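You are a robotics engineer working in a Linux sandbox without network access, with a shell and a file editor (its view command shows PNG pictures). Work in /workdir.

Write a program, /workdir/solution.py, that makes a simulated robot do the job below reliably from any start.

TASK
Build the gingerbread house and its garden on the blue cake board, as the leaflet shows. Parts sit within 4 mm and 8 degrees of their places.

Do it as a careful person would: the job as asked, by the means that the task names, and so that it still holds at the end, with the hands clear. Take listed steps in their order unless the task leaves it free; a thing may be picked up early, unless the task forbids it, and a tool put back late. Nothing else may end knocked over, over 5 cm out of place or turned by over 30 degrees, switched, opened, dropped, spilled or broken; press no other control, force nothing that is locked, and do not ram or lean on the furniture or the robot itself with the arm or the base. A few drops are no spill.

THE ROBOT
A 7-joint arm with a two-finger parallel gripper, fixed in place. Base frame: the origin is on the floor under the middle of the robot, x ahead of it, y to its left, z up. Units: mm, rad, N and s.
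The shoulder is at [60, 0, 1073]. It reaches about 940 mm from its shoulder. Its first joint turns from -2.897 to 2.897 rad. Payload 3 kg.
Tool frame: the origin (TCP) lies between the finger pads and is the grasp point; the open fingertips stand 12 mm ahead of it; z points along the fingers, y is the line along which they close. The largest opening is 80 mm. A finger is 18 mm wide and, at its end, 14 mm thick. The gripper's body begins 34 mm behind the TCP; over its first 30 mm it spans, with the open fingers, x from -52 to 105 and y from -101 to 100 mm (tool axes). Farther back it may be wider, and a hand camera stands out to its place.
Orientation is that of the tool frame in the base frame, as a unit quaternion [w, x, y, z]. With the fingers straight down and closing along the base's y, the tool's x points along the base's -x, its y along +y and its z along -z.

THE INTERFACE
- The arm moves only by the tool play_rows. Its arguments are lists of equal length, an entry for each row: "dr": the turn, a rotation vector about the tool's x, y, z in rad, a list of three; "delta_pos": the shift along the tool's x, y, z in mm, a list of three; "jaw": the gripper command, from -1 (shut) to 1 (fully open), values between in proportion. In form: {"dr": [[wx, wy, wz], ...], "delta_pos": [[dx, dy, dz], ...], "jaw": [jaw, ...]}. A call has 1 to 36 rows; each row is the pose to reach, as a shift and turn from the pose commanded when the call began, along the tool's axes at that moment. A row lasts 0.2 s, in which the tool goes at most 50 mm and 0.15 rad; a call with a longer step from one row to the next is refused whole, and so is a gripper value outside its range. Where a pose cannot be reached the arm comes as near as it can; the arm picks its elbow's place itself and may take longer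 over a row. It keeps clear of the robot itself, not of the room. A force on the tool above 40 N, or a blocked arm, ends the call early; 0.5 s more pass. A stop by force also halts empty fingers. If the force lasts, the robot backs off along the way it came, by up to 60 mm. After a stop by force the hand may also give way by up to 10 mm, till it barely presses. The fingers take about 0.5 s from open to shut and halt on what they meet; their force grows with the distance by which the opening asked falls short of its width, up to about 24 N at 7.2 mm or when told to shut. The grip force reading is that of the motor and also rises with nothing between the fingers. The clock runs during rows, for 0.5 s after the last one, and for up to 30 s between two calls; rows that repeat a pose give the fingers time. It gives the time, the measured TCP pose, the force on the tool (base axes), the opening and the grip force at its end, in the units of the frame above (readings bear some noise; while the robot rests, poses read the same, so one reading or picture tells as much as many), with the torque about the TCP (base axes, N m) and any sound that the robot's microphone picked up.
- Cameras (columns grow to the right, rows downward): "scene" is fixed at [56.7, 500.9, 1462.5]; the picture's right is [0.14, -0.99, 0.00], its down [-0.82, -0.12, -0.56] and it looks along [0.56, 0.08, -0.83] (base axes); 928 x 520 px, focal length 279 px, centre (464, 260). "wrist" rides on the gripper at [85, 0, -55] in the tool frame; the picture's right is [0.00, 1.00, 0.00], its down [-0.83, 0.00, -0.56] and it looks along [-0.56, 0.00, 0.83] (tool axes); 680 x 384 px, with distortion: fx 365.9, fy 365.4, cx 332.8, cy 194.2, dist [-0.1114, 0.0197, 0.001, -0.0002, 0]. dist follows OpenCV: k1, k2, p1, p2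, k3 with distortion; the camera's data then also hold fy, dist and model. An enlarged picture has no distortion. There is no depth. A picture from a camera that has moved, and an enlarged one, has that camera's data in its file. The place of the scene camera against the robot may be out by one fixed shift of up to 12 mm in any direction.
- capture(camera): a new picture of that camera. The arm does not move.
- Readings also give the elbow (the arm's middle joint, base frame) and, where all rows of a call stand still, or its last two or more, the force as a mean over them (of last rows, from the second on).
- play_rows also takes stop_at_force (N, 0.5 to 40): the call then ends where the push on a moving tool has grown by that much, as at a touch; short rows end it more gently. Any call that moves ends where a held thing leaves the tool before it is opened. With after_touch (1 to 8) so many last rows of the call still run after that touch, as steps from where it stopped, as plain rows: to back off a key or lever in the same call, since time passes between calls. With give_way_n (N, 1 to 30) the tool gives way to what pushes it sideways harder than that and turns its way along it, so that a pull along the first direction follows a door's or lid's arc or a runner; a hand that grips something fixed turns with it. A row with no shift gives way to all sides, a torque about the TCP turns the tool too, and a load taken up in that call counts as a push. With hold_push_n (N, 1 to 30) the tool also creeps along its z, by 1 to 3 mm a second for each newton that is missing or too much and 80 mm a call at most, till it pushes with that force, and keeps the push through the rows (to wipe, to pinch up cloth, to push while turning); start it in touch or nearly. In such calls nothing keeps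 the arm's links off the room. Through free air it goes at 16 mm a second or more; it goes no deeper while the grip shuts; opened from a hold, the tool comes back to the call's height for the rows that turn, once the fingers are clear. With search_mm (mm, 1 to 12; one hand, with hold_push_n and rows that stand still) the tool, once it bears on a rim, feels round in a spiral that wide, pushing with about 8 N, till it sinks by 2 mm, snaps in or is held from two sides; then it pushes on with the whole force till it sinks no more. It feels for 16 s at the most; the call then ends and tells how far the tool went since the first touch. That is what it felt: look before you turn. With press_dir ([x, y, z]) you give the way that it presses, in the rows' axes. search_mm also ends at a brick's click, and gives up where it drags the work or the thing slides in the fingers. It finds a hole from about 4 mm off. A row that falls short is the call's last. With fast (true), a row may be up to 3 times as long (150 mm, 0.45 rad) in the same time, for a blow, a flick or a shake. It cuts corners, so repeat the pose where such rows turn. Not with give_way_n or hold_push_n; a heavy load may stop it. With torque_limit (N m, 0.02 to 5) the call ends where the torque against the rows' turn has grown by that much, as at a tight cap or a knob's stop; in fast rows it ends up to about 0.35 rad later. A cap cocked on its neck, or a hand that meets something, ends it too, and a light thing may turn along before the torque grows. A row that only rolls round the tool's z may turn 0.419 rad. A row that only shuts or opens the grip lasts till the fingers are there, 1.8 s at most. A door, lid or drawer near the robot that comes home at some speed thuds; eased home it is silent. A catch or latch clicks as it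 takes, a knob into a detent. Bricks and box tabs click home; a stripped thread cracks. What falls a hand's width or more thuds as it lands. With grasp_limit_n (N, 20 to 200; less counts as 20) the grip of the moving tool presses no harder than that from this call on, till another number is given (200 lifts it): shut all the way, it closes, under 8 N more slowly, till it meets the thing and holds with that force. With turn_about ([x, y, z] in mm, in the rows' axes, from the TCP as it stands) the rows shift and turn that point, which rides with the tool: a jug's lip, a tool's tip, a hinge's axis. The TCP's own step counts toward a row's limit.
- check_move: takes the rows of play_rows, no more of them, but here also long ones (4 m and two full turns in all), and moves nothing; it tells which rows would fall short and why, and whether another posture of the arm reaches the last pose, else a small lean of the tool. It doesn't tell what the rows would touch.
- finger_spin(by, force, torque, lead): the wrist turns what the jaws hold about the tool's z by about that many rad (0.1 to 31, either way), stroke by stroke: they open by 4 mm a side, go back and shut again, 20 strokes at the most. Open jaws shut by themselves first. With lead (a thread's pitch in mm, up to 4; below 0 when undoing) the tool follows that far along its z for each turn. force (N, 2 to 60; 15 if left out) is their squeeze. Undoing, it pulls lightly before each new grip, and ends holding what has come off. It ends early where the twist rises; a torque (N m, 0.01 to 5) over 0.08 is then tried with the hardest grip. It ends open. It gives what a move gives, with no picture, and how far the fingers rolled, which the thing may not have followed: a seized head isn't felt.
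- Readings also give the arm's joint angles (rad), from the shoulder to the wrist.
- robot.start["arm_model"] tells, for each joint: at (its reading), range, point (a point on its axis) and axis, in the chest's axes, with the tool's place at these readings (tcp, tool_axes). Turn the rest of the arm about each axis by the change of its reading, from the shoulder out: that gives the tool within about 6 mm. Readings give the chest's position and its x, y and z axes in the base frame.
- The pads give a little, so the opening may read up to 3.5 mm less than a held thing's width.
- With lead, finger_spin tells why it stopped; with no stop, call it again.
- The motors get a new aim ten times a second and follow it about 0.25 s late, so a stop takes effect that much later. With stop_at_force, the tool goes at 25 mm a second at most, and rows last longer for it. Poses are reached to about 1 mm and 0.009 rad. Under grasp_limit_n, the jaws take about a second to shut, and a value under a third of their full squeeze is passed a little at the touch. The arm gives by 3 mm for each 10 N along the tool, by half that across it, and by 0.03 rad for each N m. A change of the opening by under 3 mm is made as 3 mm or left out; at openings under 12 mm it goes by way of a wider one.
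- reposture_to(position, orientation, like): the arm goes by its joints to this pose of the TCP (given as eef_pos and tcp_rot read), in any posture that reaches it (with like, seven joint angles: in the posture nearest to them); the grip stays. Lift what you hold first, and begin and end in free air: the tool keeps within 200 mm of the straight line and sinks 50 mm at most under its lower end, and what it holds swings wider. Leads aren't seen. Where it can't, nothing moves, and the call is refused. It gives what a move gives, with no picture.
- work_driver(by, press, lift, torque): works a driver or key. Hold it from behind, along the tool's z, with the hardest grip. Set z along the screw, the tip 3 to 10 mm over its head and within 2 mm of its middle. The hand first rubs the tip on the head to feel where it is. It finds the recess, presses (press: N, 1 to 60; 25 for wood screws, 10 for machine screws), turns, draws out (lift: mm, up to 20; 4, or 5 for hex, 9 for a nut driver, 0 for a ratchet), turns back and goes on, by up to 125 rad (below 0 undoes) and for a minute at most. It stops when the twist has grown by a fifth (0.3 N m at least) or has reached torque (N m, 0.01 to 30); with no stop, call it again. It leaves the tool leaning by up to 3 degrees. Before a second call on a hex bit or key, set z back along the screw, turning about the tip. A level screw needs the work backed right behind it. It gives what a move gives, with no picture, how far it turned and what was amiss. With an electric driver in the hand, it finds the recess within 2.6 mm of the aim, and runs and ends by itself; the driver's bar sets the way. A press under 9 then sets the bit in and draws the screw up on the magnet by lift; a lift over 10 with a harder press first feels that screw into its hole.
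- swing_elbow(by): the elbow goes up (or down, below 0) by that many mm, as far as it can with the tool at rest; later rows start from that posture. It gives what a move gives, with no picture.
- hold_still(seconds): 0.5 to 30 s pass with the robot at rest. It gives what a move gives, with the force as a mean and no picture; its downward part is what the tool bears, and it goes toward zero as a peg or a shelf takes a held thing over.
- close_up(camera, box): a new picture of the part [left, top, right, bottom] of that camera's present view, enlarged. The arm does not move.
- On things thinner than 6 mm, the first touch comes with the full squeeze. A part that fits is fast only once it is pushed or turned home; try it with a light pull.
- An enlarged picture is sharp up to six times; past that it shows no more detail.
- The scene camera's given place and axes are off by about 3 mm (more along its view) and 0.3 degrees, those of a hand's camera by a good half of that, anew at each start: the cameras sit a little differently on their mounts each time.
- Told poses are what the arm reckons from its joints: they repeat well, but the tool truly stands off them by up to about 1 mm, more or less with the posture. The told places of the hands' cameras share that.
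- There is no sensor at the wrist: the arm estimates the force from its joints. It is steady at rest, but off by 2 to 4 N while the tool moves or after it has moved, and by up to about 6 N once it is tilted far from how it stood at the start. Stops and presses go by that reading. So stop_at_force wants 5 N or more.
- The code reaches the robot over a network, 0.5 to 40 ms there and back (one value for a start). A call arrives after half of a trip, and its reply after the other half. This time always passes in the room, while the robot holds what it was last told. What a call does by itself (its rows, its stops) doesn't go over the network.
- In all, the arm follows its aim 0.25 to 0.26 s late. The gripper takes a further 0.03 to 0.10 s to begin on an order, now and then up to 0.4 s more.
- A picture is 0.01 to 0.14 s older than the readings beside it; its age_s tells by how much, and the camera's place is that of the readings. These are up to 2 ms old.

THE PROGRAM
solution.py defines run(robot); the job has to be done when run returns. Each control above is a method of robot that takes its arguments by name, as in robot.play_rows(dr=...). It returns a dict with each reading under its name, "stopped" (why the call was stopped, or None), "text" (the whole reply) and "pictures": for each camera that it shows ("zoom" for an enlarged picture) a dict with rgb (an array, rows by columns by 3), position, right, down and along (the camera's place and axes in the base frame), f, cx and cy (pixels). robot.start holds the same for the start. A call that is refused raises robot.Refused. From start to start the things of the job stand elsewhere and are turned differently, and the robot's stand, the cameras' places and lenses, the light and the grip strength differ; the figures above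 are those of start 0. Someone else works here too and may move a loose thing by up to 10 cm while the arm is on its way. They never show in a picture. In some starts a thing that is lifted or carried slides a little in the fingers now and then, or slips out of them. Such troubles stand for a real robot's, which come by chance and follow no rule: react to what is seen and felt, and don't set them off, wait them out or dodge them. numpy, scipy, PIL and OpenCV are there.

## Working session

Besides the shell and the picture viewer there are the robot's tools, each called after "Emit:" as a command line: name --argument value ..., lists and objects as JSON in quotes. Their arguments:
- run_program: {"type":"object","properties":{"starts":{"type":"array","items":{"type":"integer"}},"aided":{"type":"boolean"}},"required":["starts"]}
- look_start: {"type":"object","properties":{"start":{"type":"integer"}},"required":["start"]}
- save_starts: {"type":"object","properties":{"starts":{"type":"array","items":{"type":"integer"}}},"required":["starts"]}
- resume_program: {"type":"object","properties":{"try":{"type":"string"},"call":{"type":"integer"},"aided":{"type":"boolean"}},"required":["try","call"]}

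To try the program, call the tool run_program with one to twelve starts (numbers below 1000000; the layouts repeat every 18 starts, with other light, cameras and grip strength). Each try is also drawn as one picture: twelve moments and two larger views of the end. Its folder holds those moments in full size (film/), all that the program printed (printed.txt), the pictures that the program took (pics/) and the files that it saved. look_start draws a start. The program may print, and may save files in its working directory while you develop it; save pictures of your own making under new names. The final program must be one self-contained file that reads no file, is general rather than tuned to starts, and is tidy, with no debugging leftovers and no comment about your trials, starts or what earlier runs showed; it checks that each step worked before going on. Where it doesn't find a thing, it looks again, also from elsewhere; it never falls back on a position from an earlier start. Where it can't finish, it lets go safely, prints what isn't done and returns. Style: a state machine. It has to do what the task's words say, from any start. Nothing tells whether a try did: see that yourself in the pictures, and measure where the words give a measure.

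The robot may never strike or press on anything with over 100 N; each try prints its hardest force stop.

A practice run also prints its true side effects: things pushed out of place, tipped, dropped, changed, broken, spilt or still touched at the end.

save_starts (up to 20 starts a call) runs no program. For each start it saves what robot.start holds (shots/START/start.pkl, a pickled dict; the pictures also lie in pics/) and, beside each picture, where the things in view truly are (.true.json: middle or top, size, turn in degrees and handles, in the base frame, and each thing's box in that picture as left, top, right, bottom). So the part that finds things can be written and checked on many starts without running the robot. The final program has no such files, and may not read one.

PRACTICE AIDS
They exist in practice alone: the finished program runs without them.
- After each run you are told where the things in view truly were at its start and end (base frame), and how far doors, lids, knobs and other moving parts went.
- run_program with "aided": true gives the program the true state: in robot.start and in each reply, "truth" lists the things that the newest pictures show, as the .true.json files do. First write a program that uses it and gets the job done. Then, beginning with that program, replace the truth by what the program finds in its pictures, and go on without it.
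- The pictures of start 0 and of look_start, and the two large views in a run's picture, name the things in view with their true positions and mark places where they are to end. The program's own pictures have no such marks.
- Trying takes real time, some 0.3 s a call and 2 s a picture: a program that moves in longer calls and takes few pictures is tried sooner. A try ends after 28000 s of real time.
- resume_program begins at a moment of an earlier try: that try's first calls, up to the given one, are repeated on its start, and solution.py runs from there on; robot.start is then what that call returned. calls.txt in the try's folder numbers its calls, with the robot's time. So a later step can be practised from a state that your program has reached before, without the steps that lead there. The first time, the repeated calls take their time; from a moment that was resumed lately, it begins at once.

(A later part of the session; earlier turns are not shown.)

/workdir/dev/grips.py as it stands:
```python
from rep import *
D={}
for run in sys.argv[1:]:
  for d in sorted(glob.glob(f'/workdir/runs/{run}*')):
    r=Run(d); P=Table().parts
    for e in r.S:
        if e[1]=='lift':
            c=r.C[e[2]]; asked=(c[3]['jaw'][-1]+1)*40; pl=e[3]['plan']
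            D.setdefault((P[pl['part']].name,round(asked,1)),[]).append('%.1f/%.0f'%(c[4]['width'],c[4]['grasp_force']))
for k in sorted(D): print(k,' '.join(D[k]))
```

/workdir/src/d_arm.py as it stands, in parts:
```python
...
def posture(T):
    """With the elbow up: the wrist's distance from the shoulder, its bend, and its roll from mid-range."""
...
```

Emit:
run_program --starts '[1,2,3,5,7]' --aided true

```text
start 1: the program ran to its end; ended at 714 s after 436 calls; force stops 0; side effects: house roof1 broken; picture: runs/021_start1/film.png
truly, at the start (base frame, mm): cake board middle [573.0, 422.0, 754.0], turned -43.0 degrees; gingerbread gable middle [399.0, 647.0, 802.0], turned -44.0 degrees; gingerbread wall middle [308.0, 661.0, 779.0], turned -44.0 degrees; gingerbread roof middle [779.0, 256.0, 757.0], turned -52.0 degrees; dark tree biscuit middle [217.0, 601.0, 785.0], turned -44.0 degrees; pale tree biscuit middle [254.0, 640.0, 789.0], turned -44.0 degrees; fence wafer middle [180.0, 563.0, 767.0], turned -44.0 degrees; candy stick middle [339.0, 485.0, 778.0], turned -44.0 degrees; gingerbread gable middle [407.0, 713.0, 802.0], turned -44.0 degrees; gingerbread wall middle [389.0, 584.0, 779.0], turned -44.0 degrees; gingerbread roof middle [847.0, 170.0, 757.0], turned -52.0 degrees; dark tree biscuit middle [282.0, 539.0, 785.0], turned -44.0 degrees; pale tree biscuit middle [319.0, 577.0, 789.0], turned -44.0 degrees; fence wafer middle [246.0, 501.0, 767.0], turned -44.0 degrees; candy stick middle [375.0, 524.0, 778.0], turned -44.0 degrees; chocolate door middle [302.0, 447.0, 773.0], turned -44.0 degrees
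truly, at the end (base frame, mm): cake board middle [573.0, 422.0, 754.0], turned -43.0 degrees; gingerbread gable middle [572.0, 422.0, 806.0], turned -43.0 degrees; gingerbread wall middle [563.0, 487.0, 783.0], turned -133.0 degrees; gingerbread roof middle [571.0, 482.0, 843.0], turned 137.0 degrees; dark tree biscuit middle [217.0, 601.0, 785.0], turned -44.0 degrees; pale tree biscuit middle [254.0, 640.0, 789.0], turned -44.0 degrees; fence wafer middle [181.0, 563.0, 767.0], turned -44.0 degrees; candy stick middle [339.0, 485.0, 778.0], turned -44.0 degrees; gingerbread gable middle [630.0, 483.0, 807.0], turned -43.0 degrees; gingerbread wall middle [638.0, 417.0, 783.0], turned -133.0 degrees; gingerbread roof middle [633.0, 423.0, 842.0], turned -43.0 degrees; dark tree biscuit middle [282.0, 539.0, 785.0], turned -44.0 degrees; pale tree biscuit middle [319.0, 578.0, 789.0], turned -44.0 degrees; fence wafer middle [246.0, 501.0, 767.0], turned -44.0 degrees; candy stick middle [375.0, 524.0, 778.0], turned -44.0 degrees; chocolate door middle [559.0, 406.0, 777.0], turned 137.0 degrees
Not done: roof, chimney, dark tree, dark tree, pale tree, pale tree, orange gumdrop, purple gumdrop, yellow gumdrop, fence, fence, candy stick, candy stick
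real 813 s, sim 714 s, calls 436

start 2: the program ran to its end; ended at 1009 s after 635 calls; force stops 0; side effects: house fence0 broken; house fence1 broken; picture: runs/021_start2/film.png
truly, at the start (base frame, mm): cake board middle [502.0, 350.0, 754.0], turned -53.0 degrees; gingerbread gable middle [330.0, 578.0, 802.0], turned -48.0 degrees; gingerbread wall middle [239.0, 598.0, 779.0], turned -48.0 degrees; gingerbread roof middle [718.0, 219.0, 757.0], turned -43.0 degrees; dark tree biscuit middle [145.0, 544.0, 785.0], turned -48.0 degrees; pale tree biscuit middle [184.0, 580.0, 789.0], turned -48.0 degrees; fence wafer middle [106.0, 508.0, 767.0], turned -48.0 degrees; candy stick middle [259.0, 420.0, 778.0], turned -48.0 degrees; gingerbread gable middle [342.0, 643.0, 802.0], turned -48.0 degrees; gingerbread wall middle [315.0, 515.0, 779.0], turned -48.0 degrees; gingerbread roof middle [798.0, 144.0, 757.0], turned -43.0 degrees; dark tree biscuit middle [206.0, 478.0, 785.0], turned -48.0 degrees; pale tree biscuit middle [245.0, 513.0, 789.0], turned -48.0 degrees; fence wafer middle [167.0, 442.0, 767.0], turned -48.0 degrees; candy stick middle [298.0, 456.0, 778.0], turned -48.0 degrees; chocolate door middle [219.0, 384.0, 773.0], turned -48.0 degrees
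truly, at the end (base frame, mm): cake board middle [502.0, 350.0, 754.0], turned -53.0 degrees; gingerbread gable middle [501.0, 349.0, 806.0], turned -53.0 degrees; gingerbread wall middle [504.0, 416.0, 783.0], turned -143.0 degrees; gingerbread roof middle [559.0, 340.0, 843.0], turned -53.0 degrees; dark tree biscuit middle [547.0, 250.0, 789.0], turned 37.0 degrees; pale tree biscuit middle [417.0, 420.0, 793.0], turned 127.0 degrees; fence wafer middle [-11950.0, 283.0, -59983.0], turned -48.0 degrees; candy stick middle [259.0, 420.0, 778.0], turned -47.0 degrees; gingerbread gable middle [568.0, 399.0, 806.0], turned -53.0 degrees; gingerbread wall middle [566.0, 334.0, 783.0], turned -143.0 degrees; gingerbread roof middle [509.0, 408.0, 843.0], turned 127.0 degrees; dark tree biscuit middle [418.0, 420.0, 789.0], turned 37.0 degrees; pale tree biscuit middle [547.0, 249.0, 793.0], turned 127.0 degrees; fence wafer middle [-16193.0, 4526.0, -59983.0], turned -48.0 degrees; candy stick middle [298.0, 456.0, 778.0], turned -47.0 degrees; chocolate door middle [485.0, 337.0, 777.0], turned 127.0 degrees
Not done: fence, fence, candy stick, candy stick
real 1262 s, sim 1009 s, calls 635

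start 3: the program ran to its end; ended at 999 s after 630 calls; force stops 0; side effects: house fence0 broken; house fence1 broken; picture: runs/021_start3/film.png
truly, at the start (base frame, mm): cake board middle [477.0, 347.0, 754.0], turned -44.0 degrees; gingerbread gable middle [325.0, 592.0, 802.0], turned -44.0 degrees; gingerbread wall middle [233.0, 607.0, 779.0], turned -44.0 degrees; gingerbread roof middle [706.0, 198.0, 757.0], turned -50.0 degrees; dark tree biscuit middle [142.0, 548.0, 785.0], turned -44.0 degrees; pale tree biscuit middle [179.0, 586.0, 789.0], turned -44.0 degrees; fence wafer middle [105.0, 510.0, 767.0], turned -44.0 degrees; candy stick middle [263.0, 431.0, 778.0], turned -44.0 degrees; gingerbread gable middle [333.0, 658.0, 802.0], turned -44.0 degrees; gingerbread wall middle [314.0, 529.0, 779.0], turned -44.0 degrees; gingerbread roof middle [777.0, 114.0, 757.0], turned -50.0 degrees; dark tree biscuit middle [207.0, 485.0, 785.0], turned -44.0 degrees; pale tree biscuit middle [244.0, 523.0, 789.0], turned -44.0 degrees; fence wafer middle [170.0, 447.0, 767.0], turned -44.0 degrees; candy stick middle [300.0, 469.0, 778.0], turned -44.0 degrees; chocolate door middle [226.0, 393.0, 773.0], turned -44.0 degrees
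truly, at the end (base frame, mm): cake board middle [477.0, 347.0, 754.0], turned -44.0 degrees; gingerbread gable middle [476.0, 346.0, 806.0], turned -44.0 degrees; gingerbread wall middle [542.0, 340.0, 783.0], turned -134.0 degrees; gingerbread roof middle [535.0, 347.0, 843.0], turned -44.0 degrees; dark tree biscuit middle [538.0, 255.0, 789.0], turned 46.0 degrees; pale tree biscuit middle [538.0, 256.0, 793.0], turned 136.0 degrees; fence wafer middle [-11950.0, 283.0, -59983.0], turned -44.0 degrees; candy stick middle [263.0, 431.0, 778.0], turned -44.0 degrees; gingerbread gable middle [534.0, 406.0, 806.0], turned -44.0 degrees; gingerbread wall middle [469.0, 413.0, 783.0], turned -134.0 degrees; gingerbread roof middle [475.0, 405.0, 843.0], turned 136.0 degrees; dark tree biscuit middle [383.0, 403.0, 789.0], turned 46.0 degrees; pale tree biscuit middle [384.0, 403.0, 793.0], turned 135.0 degrees; fence wafer middle [-16193.0, 4526.0, -59983.0], turned -44.0 degrees; candy stick middle [300.0, 469.0, 778.0], turned -44.0 degrees; chocolate door middle [463.0, 332.0, 777.0], turned 136.0 degrees
Not done: fence, fence, candy stick, candy stick
real 1220 s, sim 999 s, calls 630

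start 5: the program ran to its end; ended at 1158 s after 675 calls; force stops 0; side effects: house drop purple broken; picture: runs/021_start5/film.png
truly, at the start (base frame, mm): cake board middle [506.0, 340.0, 754.0], turned -39.0 degrees; gingerbread gable middle [330.0, 578.0, 802.0], turned -45.0 degrees; gingerbread wall middle [239.0, 594.0, 779.0], turned -45.0 degrees; gingerbread roof middle [710.0, 194.0, 757.0], turned -48.0 degrees; dark tree biscuit middle [147.0, 536.0, 785.0], turned -45.0 degrees; pale tree biscuit middle [185.0, 573.0, 789.0], turned -45.0 degrees; fence wafer middle [110.0, 499.0, 767.0], turned -45.0 degrees; candy stick middle [266.0, 417.0, 778.0], turned -45.0 degrees; gingerbread gable middle [339.0, 643.0, 802.0], turned -45.0 degrees; gingerbread wall middle [318.0, 515.0, 779.0], turned -45.0 degrees; gingerbread roof middle [783.0, 112.0, 757.0], turned -48.0 degrees; dark tree biscuit middle [211.0, 472.0, 785.0], turned -45.0 degrees; pale tree biscuit middle [248.0, 510.0, 789.0], turned -45.0 degrees; fence wafer middle [173.0, 435.0, 767.0], turned -45.0 degrees; candy stick middle [303.0, 455.0, 778.0], turned -45.0 degrees; chocolate door middle [228.0, 380.0, 773.0], turned -45.0 degrees
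truly, at the end (base frame, mm): cake board middle [506.0, 340.0, 754.0], turned -39.0 degrees; gingerbread gable middle [505.0, 338.0, 806.0], turned -39.0 degrees; gingerbread roof middle [564.0, 344.0, 843.0], turned -39.0 degrees; dark tree biscuit middle [573.0, 253.0, 789.0], turned 50.0 degrees; pale tree biscuit middle [408.0, 387.0, 793.0], turned 140.0 degrees; fence wafer middle [110.0, 499.0, 767.0], turned -45.0 degrees; candy stick middle [266.0, 417.0, 778.0], turned -45.0 degrees; gingerbread gable middle [558.0, 403.0, 806.0], turned -39.0 degrees; gingerbread wall middle [572.0, 338.0, 783.0], turned -129.0 degrees; gingerbread roof middle [499.0, 397.0, 843.0], turned 141.0 degrees; dark tree biscuit middle [407.0, 387.0, 789.0], turned 51.0 degrees; pale tree biscuit middle [573.0, 253.0, 793.0], turned 140.0 degrees; fence wafer middle [174.0, 435.0, 767.0], turned -45.0 degrees; candy stick middle [304.0, 455.0, 778.0], turned -45.0 degrees; chocolate door middle [492.0, 322.0, 777.0], turned 141.0 degrees; biscuit chimney middle [532.0, 370.0, 877.0], turned -39.0 degrees
Not done: purple gumdrop, fence, fence, candy stick, candy stick
real 1416 s, sim 1158 s, calls 675

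start 7: the program ran to its end; ended at 1057 s after 635 calls; force stops 0; side effects: house fence0 broken; house fence1 broken; picture: runs/021_start7/film.png
truly, at the start (base frame, mm): cake board middle [491.0, 336.0, 754.0], turned -45.0 degrees; gingerbread gable middle [324.0, 587.0, 802.0], turned -49.0 degrees; gingerbread wall middle [234.0, 610.0, 779.0], turned -49.0 degrees; gingerbread roof middle [736.0, 202.0, 757.0], turned -50.0 degrees; dark tree biscuit middle [138.0, 559.0, 785.0], turned -49.0 degrees; pale tree biscuit middle [178.0, 594.0, 789.0], turned -49.0 degrees; fence wafer middle [98.0, 524.0, 767.0], turned -49.0 degrees; candy stick middle [248.0, 432.0, 778.0], turned -49.0 degrees; gingerbread gable middle [338.0, 652.0, 802.0], turned -49.0 degrees; gingerbread wall middle [307.0, 526.0, 779.0], turned -49.0 degrees; gingerbread roof middle [807.0, 118.0, 757.0], turned -50.0 degrees; dark tree biscuit middle [197.0, 491.0, 785.0], turned -49.0 degrees; pale tree biscuit middle [237.0, 526.0, 789.0], turned -49.0 degrees; fence wafer middle [157.0, 456.0, 767.0], turned -49.0 degrees; candy stick middle [288.0, 467.0, 778.0], turned -49.0 degrees; chocolate door middle [208.0, 397.0, 773.0], turned -49.0 degrees
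truly, at the end (base frame, mm): cake board middle [491.0, 336.0, 754.0], turned -45.0 degrees; gingerbread gable middle [490.0, 335.0, 806.0], turned -45.0 degrees; gingerbread roof middle [549.0, 334.0, 843.0], turned -45.0 degrees; dark tree biscuit middle [549.0, 243.0, 789.0], turned 45.0 degrees; pale tree biscuit middle [549.0, 243.0, 793.0], turned 134.0 degrees; fence wafer middle [-11950.0, 283.0, -59983.0], turned -49.0 degrees; candy stick middle [248.0, 432.0, 778.0], turned -49.0 degrees; gingerbread gable middle [549.0, 394.0, 806.0], turned -45.0 degrees; gingerbread wall middle [483.0, 401.0, 783.0], turned -135.0 degrees; gingerbread roof middle [490.0, 394.0, 843.0], turned 135.0 degrees; dark tree biscuit middle [397.0, 394.0, 789.0], turned 45.0 degrees; pale tree biscuit middle [397.0, 394.0, 793.0], turned 135.0 degrees; fence wafer middle [-16193.0, 4526.0, -59983.0], turned -49.0 degrees; candy stick middle [289.0, 467.0, 778.0], turned -49.0 degrees; chocolate door middle [476.0, 321.0, 777.0], turned 135.0 degrees; biscuit chimney middle [519.0, 364.0, 877.0], turned 135.0 degrees
Not done: fence, fence, candy stick, candy stick
real 1327 s, sim 1057 s, calls 635
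```

```bash
cd /workdir; cat > dev/sum.sh <<'E'
#!/bin/bash
# sum.sh RUN : one line per event
grep -E "^(APPR|LOST|FINI|SEEK|PUT|BACK|SET_|SURV|INSP|Trace)|ident|short|stopped|REFU|MOVED|crack|thud|snap" /workdir/runs/$1*/trace.txt | sed -e 's/: the force on the tool changed[^.]*//' -e 's/; the commanded.*//' -e 's/, /,/g' -e 's/-0\.0\b/0/g' -e 's/\b0\.0\b/0/g' -e 's/ real[0-9]*//' -e 's/ t[0-9]* / /' -e 's/ (1 is at the shoulder)//' -e 's/another posture.*//' -e 's/stopped in row/STOP/' -e 's/APPROACH/AP/' -e 's/ drop 0 / /' -e 's/ try 0//' -e 's/ grip / /' -e 's/ True / /' -e 's/^ *//' -e 's/ err\[.*//' | cut -c1-${2:-110}
E
dev/sum.sh 021_start1; cd dev; python3 grips.py 021
```

```text
SURVEY @17 
AP @24 gable [0 0 87.0|0 0 180.0] open 21/21 try 1
ident gable [47,48] [0.93,0.93] [-0.2 0 0.2|0 0 0.1] 
AP @49 gable [0.6 0 86.9|18.8 0 179.0] open 21/21 try 1
ident gable [77,78] [0.91,0.91] [-0.1 0 0.2|0 0 0] 
AP @79 wall [0 0 45.0|0 0 180.0] open 21/21 try 1
ident wall [113,114] [0.86,0.79] [-0.5 0.4 0|0.3 0 -0.1] 
AP @115 wall [0 0 45.0|0 0 180.0] open 21/21 try 1
ident wall [152,153] [0.79,0.8] [0.3 -0.1 0|0.2 0 -0.1] 
AP @154 door [0 4.6 35.9|-9.4 9.4 89.6] open 44/44 try 1
ident door [185,186] [0.74,0.73] [-0.9 0.3 0|0 0 -0.2] 
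AP @187 roof [7.2 0 23.3|-34.3 0 176.7] open 42/42 try 1
SEEK @192 
ident roof [195,198,203] [0.07,0.3,0.84,0.84,0.83,0.84,0.78,0.84,0.38,0.84,0.31,0.84,0.23,0.22] at[771.1 227.7
AP @204 roof [7.7 0 23.4|0 -12.0 0] open 42/42 try 1
#225 play n11 d[0.9,0,15.1] f[-1.7,-0.5,1.5] w27.7 g13 STOP 11
ident roof [232,233] [0.92,0.92] [0.4 -0.5 0|0.2 0 -0.3] 
AP @234 roof [8.3 -1.1 23.3|17.3 -17.3 88.8] open 39/39 try 2
ident roof [261,262] [0.64,0.72] [4.4 3.2 -5.4|3.9 4.5 1.2] 
SEEK @262 
ident roof [265,268,272] [0.39,0.71,0.74,0.72,0.18,0.38,0.15,0.43,0.34,0.35,0.28,0.37,0.25,0.37,0.17,0.26] [3.
AP @273 roof [7.7 0 23.4|0 -12.0 0] open 42/42 try 3
held roof [293] as 0.76 best 0.86 MOVED [-0.3 0.4 0.2|-0.1 2.0 0.2] 
ident roof [299,300] [0.64,0.71] [4.5 3.0 -5.6|3.5 4.4 1.5] 
SEEK @300 
ident roof [303,306,310] [0.38,0.71,0.73,0.72,0.15,0.21,0.33,0.41,0.22,0.27,0.13,0.23,0.14,0.58,0.23,0.29] [3.
AP @311 roof [7.7 0 23.4|0 -12.0 0] open 42/42 try 4
held roof [327] as 0.77 best 0.84 MOVED [-1.2 0.2 0.9|0 -0.5 0.2] 
held roof [333] as 0.80 best 0.87 MOVED [0.6 0.5 -0.4|-0.1 1.6 0.2] 
ident roof [339,340] [0.64,0.71] [4.4 4.1 -5.3|3.7 4.4 1.4] 
SEEK @340 
ident roof [343,346,350] [0.39,0.73,0.74,0.73,0.32,0.73,0.16,0.6,0.06,0.74,0.35,0.41,0.54,0.54,0.3,0.38] [3.6 
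AP @351 roof [7.7 0 23.4|0 -12.0 0] open 42/42 try 5
ident roof [380,381] [0.64,0.71] [4.3 4.6 -5.2|3.6 4.5 1.4] 
SEEK @381 
ident roof [384,387,391] [0.4,0.72,0.74,0.73,0.16,0.21,0.15,0.25,0.31,0.24,0.11,0.19,0.12,0.12,0.08,0.4] [3.6 
AP @392 roof [7.7 0 23.4|0 -12.0 0] open 42/42 try 6
held roof [414] as 0.78 best 0.85 MOVED [-0.8 0.5 1.1|0 -0.5 0.3] 
ident roof [423,424] [0.63,0.71] [4.4 4.3 -5.5|3.7 4.4 1.4] 
SEEK @424 
ident roof [427,430,434] [0.4,0.72,0.74,0.73,0.19,0.24,0.38,0.46,0.24,0.36,0.22,0.46,0.19,0.34,0.23,0.36] [3.5
FINISH @434 
('chimney', 23.4) 26.1/8 25.9/10 26.0/14 26.0/15
('dark tree', 31.0) 33.3/8 33.7/8 33.1/10 33.5/10 33.1/10 33.3/10 32.9/14 33.1/14
('door', 26.2) 29.3/12 29.4/10 29.3/11 29.2/14 29.1/18
('gable', 2.8) 6.5/17 5.7/14 5.9/17 5.9/18 5.9/11 6.1/21 5.6/17 5.9/17 5.6/20 5.5/17
('orange gumdrop', 16.8) 17.8/5 18.0/6 17.9/4 17.7/8
('pale tree', 31.0) 33.3/8 33.3/8 33.1/9 33.3/9 33.3/8 33.3/9 33.1/14 33.1/14
('purple gumdrop', 16.8) 18.2/5 18.2/4 17.7/8
('roof', 21.8) 25.1/17
('roof', 24.8) 27.7/14 27.7/12 27.7/14 27.7/13 27.7/13 28.1/11 28.1/11 27.9/13 27.9/14 27.8/15 27.8/15 27.4/20 27.2/18
('wall', 2.8) 5.3/15 6.5/14 6.6/19 6.6/20 6.1/21 5.9/15 5.7/17 5.5/17 5.5/21 5.5/18
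('yellow gumdrop', 16.8) 18.2/3 17.8/6 17.9/7 17.8/9
```

```bash
cd /workdir; ls; ls src dev runs | head -120; wc -l src/*.py; cat dev/sum.sh
```

```text
data
dev
m.png
m0.png
m1.png
m2.png
mont.py
pics
runs
shots
solution.py
src
src_bak1
src_bak2
src_bak3
start0
dev:
bundle.py
err.py
err2.py
ex1.py
ex2.py
ex3.py
ex4.py
ex5.py
ex6.py
ex7.py
ex8.py
exlib.py
grips.py
hand.py
held.py
lib.py
mk.py
models.py
rect.py
rep.py
shapefit.py
show.py
showtag.py
sum.sh
tonesdef.py
tr.sh
wrap.py

runs:
002_start15
003_start4
004_start4
005_start3
006_start5
007_start4
008_start4
009_start0
009_start1
009_start2
009_start3
009_start4
009_start5
009_start6
009_start7
009_start8
010_start10
010_start11
010_start12
010_start13
010_start14
010_start15
010_start16
010_start17
010_start9
011_start3
012_start3
013_start3
014_start3
015_start1
015_start2
015_start3
016_start3
017_start1
017_start2
017_start3
018_start3
019_start3
020_start1
020_start2
020_start3
020_start5
021_start1
021_start2
021_start3
021_start5
021_start7

src:
a_geometry.py
b_shapes.py
c_vision.py
d_arm.py
e_plan.py
f_table.py
g_job.py
  287 src/a_geometry.py
  169 src/b_shapes.py
  357 src/c_vision.py
  182 src/d_arm.py
  260 src/e_plan.py
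  131 src/f_table.py
  368 src/g_job.py
 1754 total
#!/bin/bash
# sum.sh RUN : one line per event
grep -E "^(APPR|LOST|FINI|SEEK|PUT|BACK|SET_|SURV|INSP|Trace)|ident|short|stopped|REFU|MOVED|crack|thud|snap" /workdir/runs/$1*/trace.txt | sed -e 's/: the force on the tool changed[^.]*//' -e 's/; the commanded.*//' -e 's/, /,/g' -e 's/-0\.0\b/0/g' -e 's/\b0\.0\b/0/g' -e 's/ real[0-9]*//' -e 's/ t[0-9]* / /' -e 's/ (1 is at the shoulder)//' -e 's/another posture.*//' -e 's/stopped in row/STOP/' -e 's/APPROACH/AP/' -e 's/ drop 0 / /' -e 's/ try 0//' -e 's/ grip / /' -e 's/ True / /' -e 's/^ *//' -e 's/ err\[.*//' | cut -c1-${2:-110}
```

```bash
cd /workdir; cat src/a_geometry.py src/b_shapes.py
```

```text
"""Builds the gingerbread house and its garden on the cake board, in the leaflet's order.

Every thing is known by its shape, and found by fitting that shape to the pictures of
the hand's camera. Lengths are in mm and angles in rad; a pose is a 4 x 4 matrix.
"""
import functools
import heapq
import itertools
from dataclasses import dataclass

import cv2
import numpy as np
from scipy.spatial.distance import cdist
from scipy.spatial.transform import Rotation

# ---------------------------------------------------------------------------- geometry

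X, Y, Z = np.eye(3)
rad = np.radians


def pose(position=(0, 0, 0), turn=(0, 0, 0)):
    """The pose with this position and this rotation vector or matrix."""
    T = np.eye(4)
    turn = np.asarray(turn, float)
    T[:3, :3] = turn if turn.ndim == 2 else Rotation.from_rotvec(turn).as_matrix()
    T[:3, 3] = position
    return T


def turned(axis, angle):
    return pose(turn=np.multiply(axis, angle))


def inverse(T):
    return pose(-T[:3, :3].T @ T[:3, 3], T[:3, :3].T)


def apply(T, points):
    return np.asarray(points, float) @ T[:3, :3].T + T[:3, 3]


def shifted(T, shift):
    """The pose T moved along the base's axes."""
    return pose(shift) @ T


def twist(T):
    return np.r_[T[:3, 3], Rotation.from_matrix(T[:3, :3]).as_rotvec()]


def gap(A, B):
    """The distance and the angle between two poses."""
    step = twist(inverse(A) @ B)
    return np.linalg.norm(step[:3]), np.linalg.norm(step[3:])


def between(A, B, share):
    step = twist(inverse(A) @ B) * share
    return A @ pose(step[:3], step[3:])


def heading(vector):
    return np.arctan2(vector[1], vector[0])


def wrapped(angle):
    return (angle + np.pi) % (2 * np.pi) - np.pi


def unit(vectors):
    return vectors / np.maximum(np.linalg.norm(vectors, axis=-1, keepdims=True), 1e-9)


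class Solid:
    """A convex solid of one material, spanned by two rings with equally many corners."""

    def __init__(self, first, second, material):
        first, second = np.asarray(first, float), np.asarray(second, float)
        self.material = material
        self.corners = np.vstack([first, second])
        first_next, second_next = np.roll(first, -1, 0), np.roll(second, -1, 0)
        normals = unit(np.vstack([np.cross(second_next - first, second - first_next),
                                  np.cross(first, first_next).sum(0),
                                  np.cross(second, second_next).sum(0)]))
        anchors = np.vstack([first, first[0], second[0]])
        normals *= np.sign(((anchors - self.corners.mean(0)) * normals).sum(1))[:, None]
        self.planes = np.c_[normals, (normals * anchors).sum(1)]
        sides, caps = normals[:-2], np.repeat(normals[-2:, None], len(first), 1)
        # An edge is its two ends and the normals of the two faces that meet in it.
        self.edges = np.vstack([np.stack([first, first_next, sides, caps[0]], 1),
                                np.stack([second, second_next, sides, caps[1]], 1),
                                np.stack([first, second, sides, np.roll(sides, 1, 0)], 1)])


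def slab(outline, y0, y1, material):
    """A convex outline in x and z, drawn out along y."""
    return Solid([(x, y0, z) for x, z in outline], [(x, y1, z) for x, z in outline], material)


def block(x0, x1, y0, y1, z0, z1, material):
    return slab([(x0, z0), (x1, z0), (x1, z1), (x0, z1)], y0, y1, material)


def mirrored(outline):
    return [(-x, z) for x, z in outline]


def symmetric(half):
    """The whole outline of a right half that is given from the bottom up."""
    return list(half) + [(-x, z) for x, z in half[::-1] if x]


def lathed(profile, material, sides=16):
    """A convex body of revolution from its (radius, z) profile."""
    angles = np.arange(sides) * 2 * np.pi / sides
    rings = [np.c_[r * np.cos(angles), r * np.sin(angles), np.full(sides, z)] for r, z in profile]
    return [Solid(a, b, material) for a, b in zip(rings, rings[1:])]


def bead(start, end, height, chamfer):
    """The cross-section of a rail: upright sides under a chamfered top."""
    inset, drop = chamfer
    return [(start, 0), (end, 0), (end, height - drop), (end - inset, height),
            (start + inset, height), (start, height - drop)]


def rail(x0, x1, y0, y1, height, chamfer, material):
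    """A straight rail that runs along the longer side of its footprint."""
    if y1 - y0 > x1 - x0:
        return slab(bead(x0, x1, height, chamfer), y0, y1, material)
    section = bead(y0, y1, height, chamfer)
    return Solid([(x0, y, z) for y, z in section], [(x1, y, z) for y, z in section], material)


def socket(x, y, half_x, half_y, width, height, chamfer, material):
    """Four rails round a rectangular opening."""
    return ([rail(x - half_x, x + half_x, y0, y0 + width, height, chamfer, material)
             for y0 in (y - half_y - width, y + half_y)]
            + [rail(x0, x0 + width, y - half_y - width, y + half_y + width, height, chamfer, material)
               for x0 in (x - half_x - width, x + half_x)])


def collar(x, y, inner, outer, height, chamfer, material, sides=16):
    """A rail bent into a ring."""
    section = bead(inner, outer, height, chamfer)
    cuts = [[(x + r * np.cos(a), y + r * np.sin(a), z) for r, z in section]
            for a in np.linspace(0, 2 * np.pi, sides + 1)]
    return [Solid(a, b, material) for a, b in zip(cuts, cuts[1:])]


def piping(strokes, half_thickness):
    """Icing lines on both faces of a flat part: the ends and the face's normal of each piece."""
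    return [[(a[0], side * half_thickness, a[1]), (b[0], side * half_thickness, b[1]), side * Y]
            for side in (-1, 1) for stroke in strokes for a, b in zip(stroke, stroke[1:])]


def arc(x, z, radius, start, end, pieces):
    return [(x + radius * np.cos(a), z + radius * np.sin(a)) for a in np.linspace(start, end, pieces + 1)]


def window(x, z, half_x, half_z):
    return ([[(x - half_x, z + k * half_z), (x + half_x, z + k * half_z)] for k in (-1, 0, 1)]
            + [[(x + k * half_x, z - half_z), (x + k * half_x, z + half_z)] for k in (-1, 0, 1)])


def along_pieces(pieces, spacing):
    """Points at about equal spacing on straight pieces: the piece and the share of its length."""
    lengths = np.linalg.norm(pieces[:, 1] - pieces[:, 0], axis=1)
    marks = np.arange(spacing / 2, lengths.sum(), spacing)
    ends = np.cumsum(lengths)
    piece = np.searchsorted(ends, marks)
    margin = np.minimum(0.5, 0.8 / lengths[piece])
    return piece, np.clip(1 - (ends[piece] - marks) / lengths[piece], margin, 1 - margin)


class Shape:
    """A union of convex solids, with the icing lines that are drawn on it."""

    def __init__(self, solids, lines=()):
        self.solids = solids
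        self.planes = np.tile([0.0, 0.0, 0.0, 1e6], (len(solids), max(len(s.planes) for s in solids), 1))
        for planes, solid in zip(self.planes, solids):
            planes[:len(solid.planes)] = solid.planes
        self.centres = np.array([(s.corners.min(0) + s.corners.max(0)) / 2 for s in solids])
        self.radii = np.array([np.linalg.norm(s.corners - c, axis=1).max() for s, c in zip(solids, self.centres)])
        self.materials = np.array([s.material for s in solids])
        self.edges = np.vstack([s.edges for s in solids])
        self.lines = np.array(lines, float).reshape(-1, 3, 3)
        self.corners = np.vstack([s.corners for s in solids])
        self.centre = (self.corners.min(0) + self.corners.max(0)) / 2
        self.radius = np.linalg.norm(self.corners - self.centre, axis=1).max()

    def wires(self):
        """Points all along the edges."""
        piece, share = along_pieces(self.edges, 3.0)
        starts, ends = self.edges[piece, 0], self.edges[piece, 1]
        points = np.vstack([self.corners, starts + share[:, None] * (ends - starts)])
        return points[np.unique(np.round(points / 1.5), axis=0, return_index=True)[1]]

    def squashed(self, frame, share):
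        """The shape pressed to a share of its width along a frame's y."""
        M = frame @ np.diag([1, share, 1, 1]) @ inverse(frame)
        return Shape([Solid(*np.split(apply(M, s.corners), 2), s.material) for s in self.solids],
                     [(*apply(M, line[:2]), line[2]) for line in self.lines])

    def distance(self, points, limit):
        """How near the points come to the solids, up to the limit; below 0 is inside."""
        points = points[np.linalg.norm(points - self.centre, axis=1) < self.radius + limit]
        point, solid = np.nonzero(cdist(points, self.centres) < self.radii + limit)
        outside = np.einsum('ijk,ik->ij', self.planes[solid, :, :3], points[point]) - self.planes[solid, :, 3]
        return outside.max(1).min(initial=limit)

    def meet(self, origin, rays):
        """Where unit rays from one origin enter the solids: ray, distance, material, normal."""
        offsets = self.centres - origin
        ray, solid = np.nonzero((offsets ** 2).sum(1) - (rays @ offsets.T) ** 2 < self.radii ** 2)
        room = (self.planes[..., 3] - self.planes[..., :3] @ origin)[solid]
        rate = np.einsum('ijk,ik->ij', self.planes[solid, :, :3], rays[ray]) + 1e-12
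        reach = room / rate
        entries = np.where(rate < 0, reach, -np.inf)
        face = entries.argmax(1)
        entry = entries[np.arange(len(face)), face]
        hit = (entry > 0) & (entry < np.where(rate > 0, reach, np.inf).min(1))
        return ray[hit], entry[hit], self.materials[solid[hit]], self.planes[solid[hit], face[hit], :3]


NOWHERE = pose((0, 0, -5000))


class Body:
    """A shape at a pose. A body that stands on a carrier goes along when that is moved."""

    def __init__(self, shape, T=NOWHERE, carrier=None):
        self.shape = shape
        self.put(T, carrier)

    def put(self, T, carrier):
        self.carrier = carrier
        self.T = T

    @property
    def T(self):
        return self.carrier.T @ self.local if self.carrier else self.local

    @T.setter
    def T(self, T):
        self.local = inverse(self.carrier.T) @ T if self.carrier else T

    @property
    def centre(self):
        return apply(self.T, self.shape.centre)

    @property
    def found(self):
        return bool(self.T[2, 3] > 0)


def clearance(body, others, limit):
    """The narrowest gap between a body and the others, up to the limit."""
    least, centre, back = limit, body.centre, inverse(body.T)
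    for other in others:
        if np.linalg.norm(other.centre - centre) < body.shape.radius + other.shape.radius + limit:
            T = back @ other.T
            least = min(least, body.shape.distance(apply(T, other.shape.wires), limit),
                        other.shape.distance(apply(inverse(T), body.shape.corners), limit))
    return least


def cast(bodies, origin, rays):
    """What each unit ray meets first: distance, index of the body, material and normal."""
    depth, owner = np.full(len(rays), np.inf), np.full(len(rays), -1)
    material, normal = np.full(len(rays), -1), np.zeros((len(rays), 3))
    for index, body in enumerate(bodies):
        offset = body.centre - origin
        near = np.flatnonzero(offset @ offset - (rays @ offset) ** 2 < body.shape.radius ** 2)
        if not len(near):
            continue
        R = body.T[:3, :3]
        ray, entry, stuff, facing = body.shape.meet(apply(inverse(body.T), origin), rays[near] @ R)
        order = np.argsort(-entry)
        order = order[entry[order] < depth[near[ray[order]]]]
        ray = near[ray[order]]
        depth[ray], owner[ray], material[ray], normal[ray] = entry[order], index, stuff[order], facing[order] @ R.T
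    return depth, owner, material, normal


# ------------------------------------------------------------------------------ the kit
# A part's origin is the middle of its foot; x runs along it and y through it.

(WHITE, BLUE, GINGER, WOOD, DARK_GREEN, PALE_GREEN, PINK, CHOCOLATE, RED, YELLOW, PURPLE, ORANGE,
 CLOTH, CREAM, BLACK, STEEL) = range(16)

TABLE_TOP = 740.0
BOARD_TOP = TABLE_TOP + 14
RACK_TOP = TABLE_TOP + 10
TRAY_FLOOR = TABLE_TOP + 4
EAVE, RIDGE = (66.5, 53.1), (0, 105)    # the ends of a gable's slope

# Places on the board; x runs along the house's front and y to its back.
HOUSE_Y, DOOR_Y = 40.5, -21.2
TREES = [(-107.5, -24.9), (107.5, -24.9)]
GUMDROPS = [(-46.2, -52.1), (0, -56.1), (46.2, -52.1)]
FENCES = [(-78.4, -92.25), (78.4, -92.25)]
STICKS = [(-24.1, -92.2), (24.1, -92.2)]


def board_shape():
    chamfer, solids = (2, 2), [block(-145, 145, -115, 115, -14, 0, BLUE)]
    solids += socket(0, HOUSE_Y, 55.6, 45.6, 6, 12.5, chamfer, WHITE)
    solids += socket(0, HOUSE_Y, 41.9, 31.9, 6, 12.5, chamfer, WHITE)
    solids += socket(0, DOOR_Y, 15.8, 4.0, 6, 9.4, chamfer, WHITE)
    for x, y in TREES:
        solids += [rail(x - 9.3, x + 9.3, y0, y0 + 6, 10.5, chamfer, WHITE) for y0 in (y - 32.7, y + 26.7)]
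        solids += [rail(x0, x0 + 6, y0, y0 + 21.9, 10.5, chamfer, WHITE)
                   for x0 in (x - 9.35, x + 3.35) for y0 in (y - 26.6, y + 4.7)]
    for x, y in FENCES:
        solids += socket(x, y, 30.8, 3.85, 6, 9.4, chamfer, WHITE)
    for x, y in STICKS:
        solids += collar(x, y, 6.5, 11.4, 15.3, (1.5, 2), WHITE)
    for x, y in GUMDROPS:
        solids += collar(x, y, 11.1, 14.8, 6.8, (1.25, 1.5), WHITE)
    return Shape(solids)


def gable_shape():
    hook = [(66.7, 43.9), (76.8, 56.5), (71.7, 60), EAVE]
    outlines = [symmetric([(54.75, 0), (54.75, 41)]), symmetric([(54.75, 41), hook[0], EAVE, RIDGE]),
                hook, mirrored(hook)]
    strokes = [[(-52.75, 58.3), (0, 99.85), (52.75, 58.3)], arc(0, 74.8, 9, 0, 2 * np.pi, 12),
               *window(-35, 35.7, 8, 10), *window(35, 35.7, 8, 10)]
    return Shape([slab(outline, -3.5, 3.5, GINGER) for outline in outlines], piping(strokes, 3.85))


def wall_shape():
    return Shape([block(-37, 37, -3.5, 3.5, 0, 58, GINGER)], piping(window(0, 31.5, 13, 10), 3.7))


def door_shape():
    outline = [(-14.7, 0), (14.7, 0)] + arc(0, 32.15, 14.7, 0, np.pi, 8)
    strokes = [arc(0, 31.8, 11.1, 0, np.pi, 6), [(0, 10), (0, 35)]]
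    return Shape([slab(outline, -3.5, 3.5, CHOCOLATE)], piping(strokes, 3.5))


def roof_shape():
    """A roof panel, lying flat; its x points to the eave."""
    solids = [block(-41.35, 41.35, -60, 60, 0, 6.1, GINGER), block(-4.2, 20.8, -13.6, 13.6, 6.1, 24.8, GINGER),
              block(-6.2, 23, -15.15, 15.15, 24.8, 25.9, WHITE)]
    rows = [[(x + 7 * abs(np.sin(np.pi * k / 4)), 4 * k - 56, 6.95) for k in range(29)]
            for x in np.arange(-33.9, 30, 15)]
    return Shape(solids, [(a, b, Z) for row in rows for a, b in zip(row, row[1:])])


def chimney_shape():
    leg = [(0, 15), (20.8, 0), (20.8, 16.3), (13.75, 21.6), (0, 21.6)]
    solids = [slab(outline, -12.8, 12.8, RED)
              for outline in (leg, mirrored(leg), symmetric([(13.75, 21.6), (13.75, 43)]))]
    return Shape(solids + [block(-15, 15, -13.9, 13.9, 43, 45.3, WHITE)],
                 piping([[(-11, z), (11, z)] for z in (27, 34)], 13))


def tree_shape(whole, halves, material):
    """A slotted tree, from the outlines of its whole tiers and of the right halves of its slit ones."""
    outlines = [symmetric(half) for half in whole] + halves + [mirrored(half) for half in halves]
    strokes = [[(side * 7.2, z), (side * x, z - 3)] for side in (-1, 1)
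               for x, z in ((22, 16.6), (18, 33.5), (14, 53))]
    return Shape([slab(outline, -3, 3, material) for outline in outlines], piping(strokes, 2.8))


def dark_tree_shape():
    return tree_shape([[(26, 0), (26, 10.8), (16.75, 28.3)], [(21.7, 28.3), (19, 34.1)]],
                      [[(3.7, 34.1), (19, 34.1), (12, 48.5), (3.7, 48.5)],
                       [(3.7, 48.5), (16.75, 48.5), (9.35, 70), (3.7, 70)]], DARK_GREEN)


def pale_tree_shape():
    return tree_shape([[(18.4, 36), (12, 48.5)], [(16.75, 48.5), (9.35, 70), (2.2, 78)]],
                      [[(3.7, 0), (26, 0), (26, 10.8), (16.75, 28.3), (3.7, 28.3)],
                       [(3.7, 28.3), (21.7, 28.3), (18.4, 36), (3.7, 36)]], PALE_GREEN)


def gumdrop_shape(material):
    return Shape(lathed([(9.85, 0), (9.85, 8.5), (9.65, 13.3), (7.2, 18.8)], material))


def fence_shape():
    half = 29.85 / 4
    pickets = half * np.array([-3, -1, 1, 3])
    solids = [slab([(x - half, 0), (x + half, 0), (x + half, 30.4), (x, 34.8), (x - half, 30.4)], -3.5, 3.5, PINK)
              for x in pickets]
    return Shape(solids, piping([[(-27, 20.5), (27, 20.5)]] + [[(x, 9), (x, 29)] for x in pickets], 4))


def stick_shape():
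    return Shape(lathed([(6, 0), (6, 56)], WHITE))


# The rack's slots, from the door's: for each kind of part their half length, half width and places.
RACK_SLOTS = {
    'gable': (57, 5.1, [(-68, 212), (-108, 265)]),
    'wall': (39.1, 5.1, [(-32, 159), (-144, 159)]),
    'door': (17, 5.1, [(0, 0)]),
    'dark tree': (27.9, 4.7, [(-78, 53), (-168, 53)]),
    'pale tree': (27.9, 4.7, [(-78, 106), (-168, 106)]),
    'fence': (32, 5.1, [(-78, 0), (-168, 0)]),
    'candy stick': (7.1, 7.1, [(0, 53), (0, 106)]),
}


def rack_shape():
    solids = [block(-212.65, 36.55, -24.85, 294.4, -10, 0, WOOD)]
    for half_x, half_y, places in RACK_SLOTS.values():
        for x, y in places:
            solids += (collar(x, y, half_x, 12.1, 12.1, (1.5, 2), WOOD, 12) if half_x == half_y
                       else socket(x, y, half_x, half_y, 5, 10.6, (1.5, 2), WOOD))
    return Shape(solids)


def tray_shape():
    rim = [(0, 0), (2, 0), (8, 9.5), (6.5, 12), (3, 12), (0, 4)]
    mitres = [[(x * (105.5 + out), y * (149.5 + out), z) for out, z in rim]
              for x, y in ((1, 1), (-1, 1), (-1, -1), (1, -1), (1, 1))]
    return Shape([block(-106, 106, -150, 150, 0, 4, CREAM)]
                 + [Solid(a, b, STEEL) for a, b in zip(mitres, mitres[1:])])


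def leaflet_shape():
    """The sheet leans back from its foot; the blue plan is printed in its lower right corner."""
    lean = turned(X, -rad(29))

    def sheet(x0, x1, z0, z1, y, material):
        faces = [apply(lean, [(x0, at, z0), (x1, at, z0), (x1, at, z1), (x0, at, z1)]) for at in (y, 3)]
        return Solid(*faces, material)
    return Shape([sheet(-211, 211, 0, 303, 0, WHITE), sheet(107, 195, 11, 80, -0.1, BLUE)])


@functools.cache
def hand_shape(opening):
    """The gripper with its camera and the wrist, in the tool frame."""
    def ring(half_x, y0, y1, z):
        return [(-half_x, y0, z), (half_x, y0, z), (half_x, y1, z), (-half_x, y1, z)]

    solids = [Solid(ring(19, -101, 101, -34), ring(26, -101, 101, -70), STEEL),
              block(-31, 31, -101, 101, -110, -70, STEEL), block(-52, -28, -26, 26, -82, -46, STEEL),
              block(-46, 46, -88, 46, -152, -100, STEEL), block(-62, 62, -62, 62, -290, -152, STEEL),
              slab([(95, -50), (111, -69), (91, -84), (77, -64)], -13, 13, BLACK),
              slab([(30, -88), (80, -66), (88, -80), (30, -102)], -6, 6, BLACK)]
    for side in (-1, 1):
        y = side * (opening / 2 + np.array([0, 10, 14.5, 6, 15, 26]))
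        solids += [Solid(ring(9, y[0], y[1], 12), ring(9, y[0], y[1], -6), BLACK),
                   Solid(ring(9, y[1], y[2], 12), ring(9, y[1], y[2], -6), STEEL),
                   Solid(ring(9, y[3], y[2], -6), ring(10.5, y[4], y[5], -24), STEEL),
                   Solid(ring(10.5, y[4], y[5], -24), ring(10.5, y[4], y[5], -34), STEEL)]
    return Shape(solids)
```

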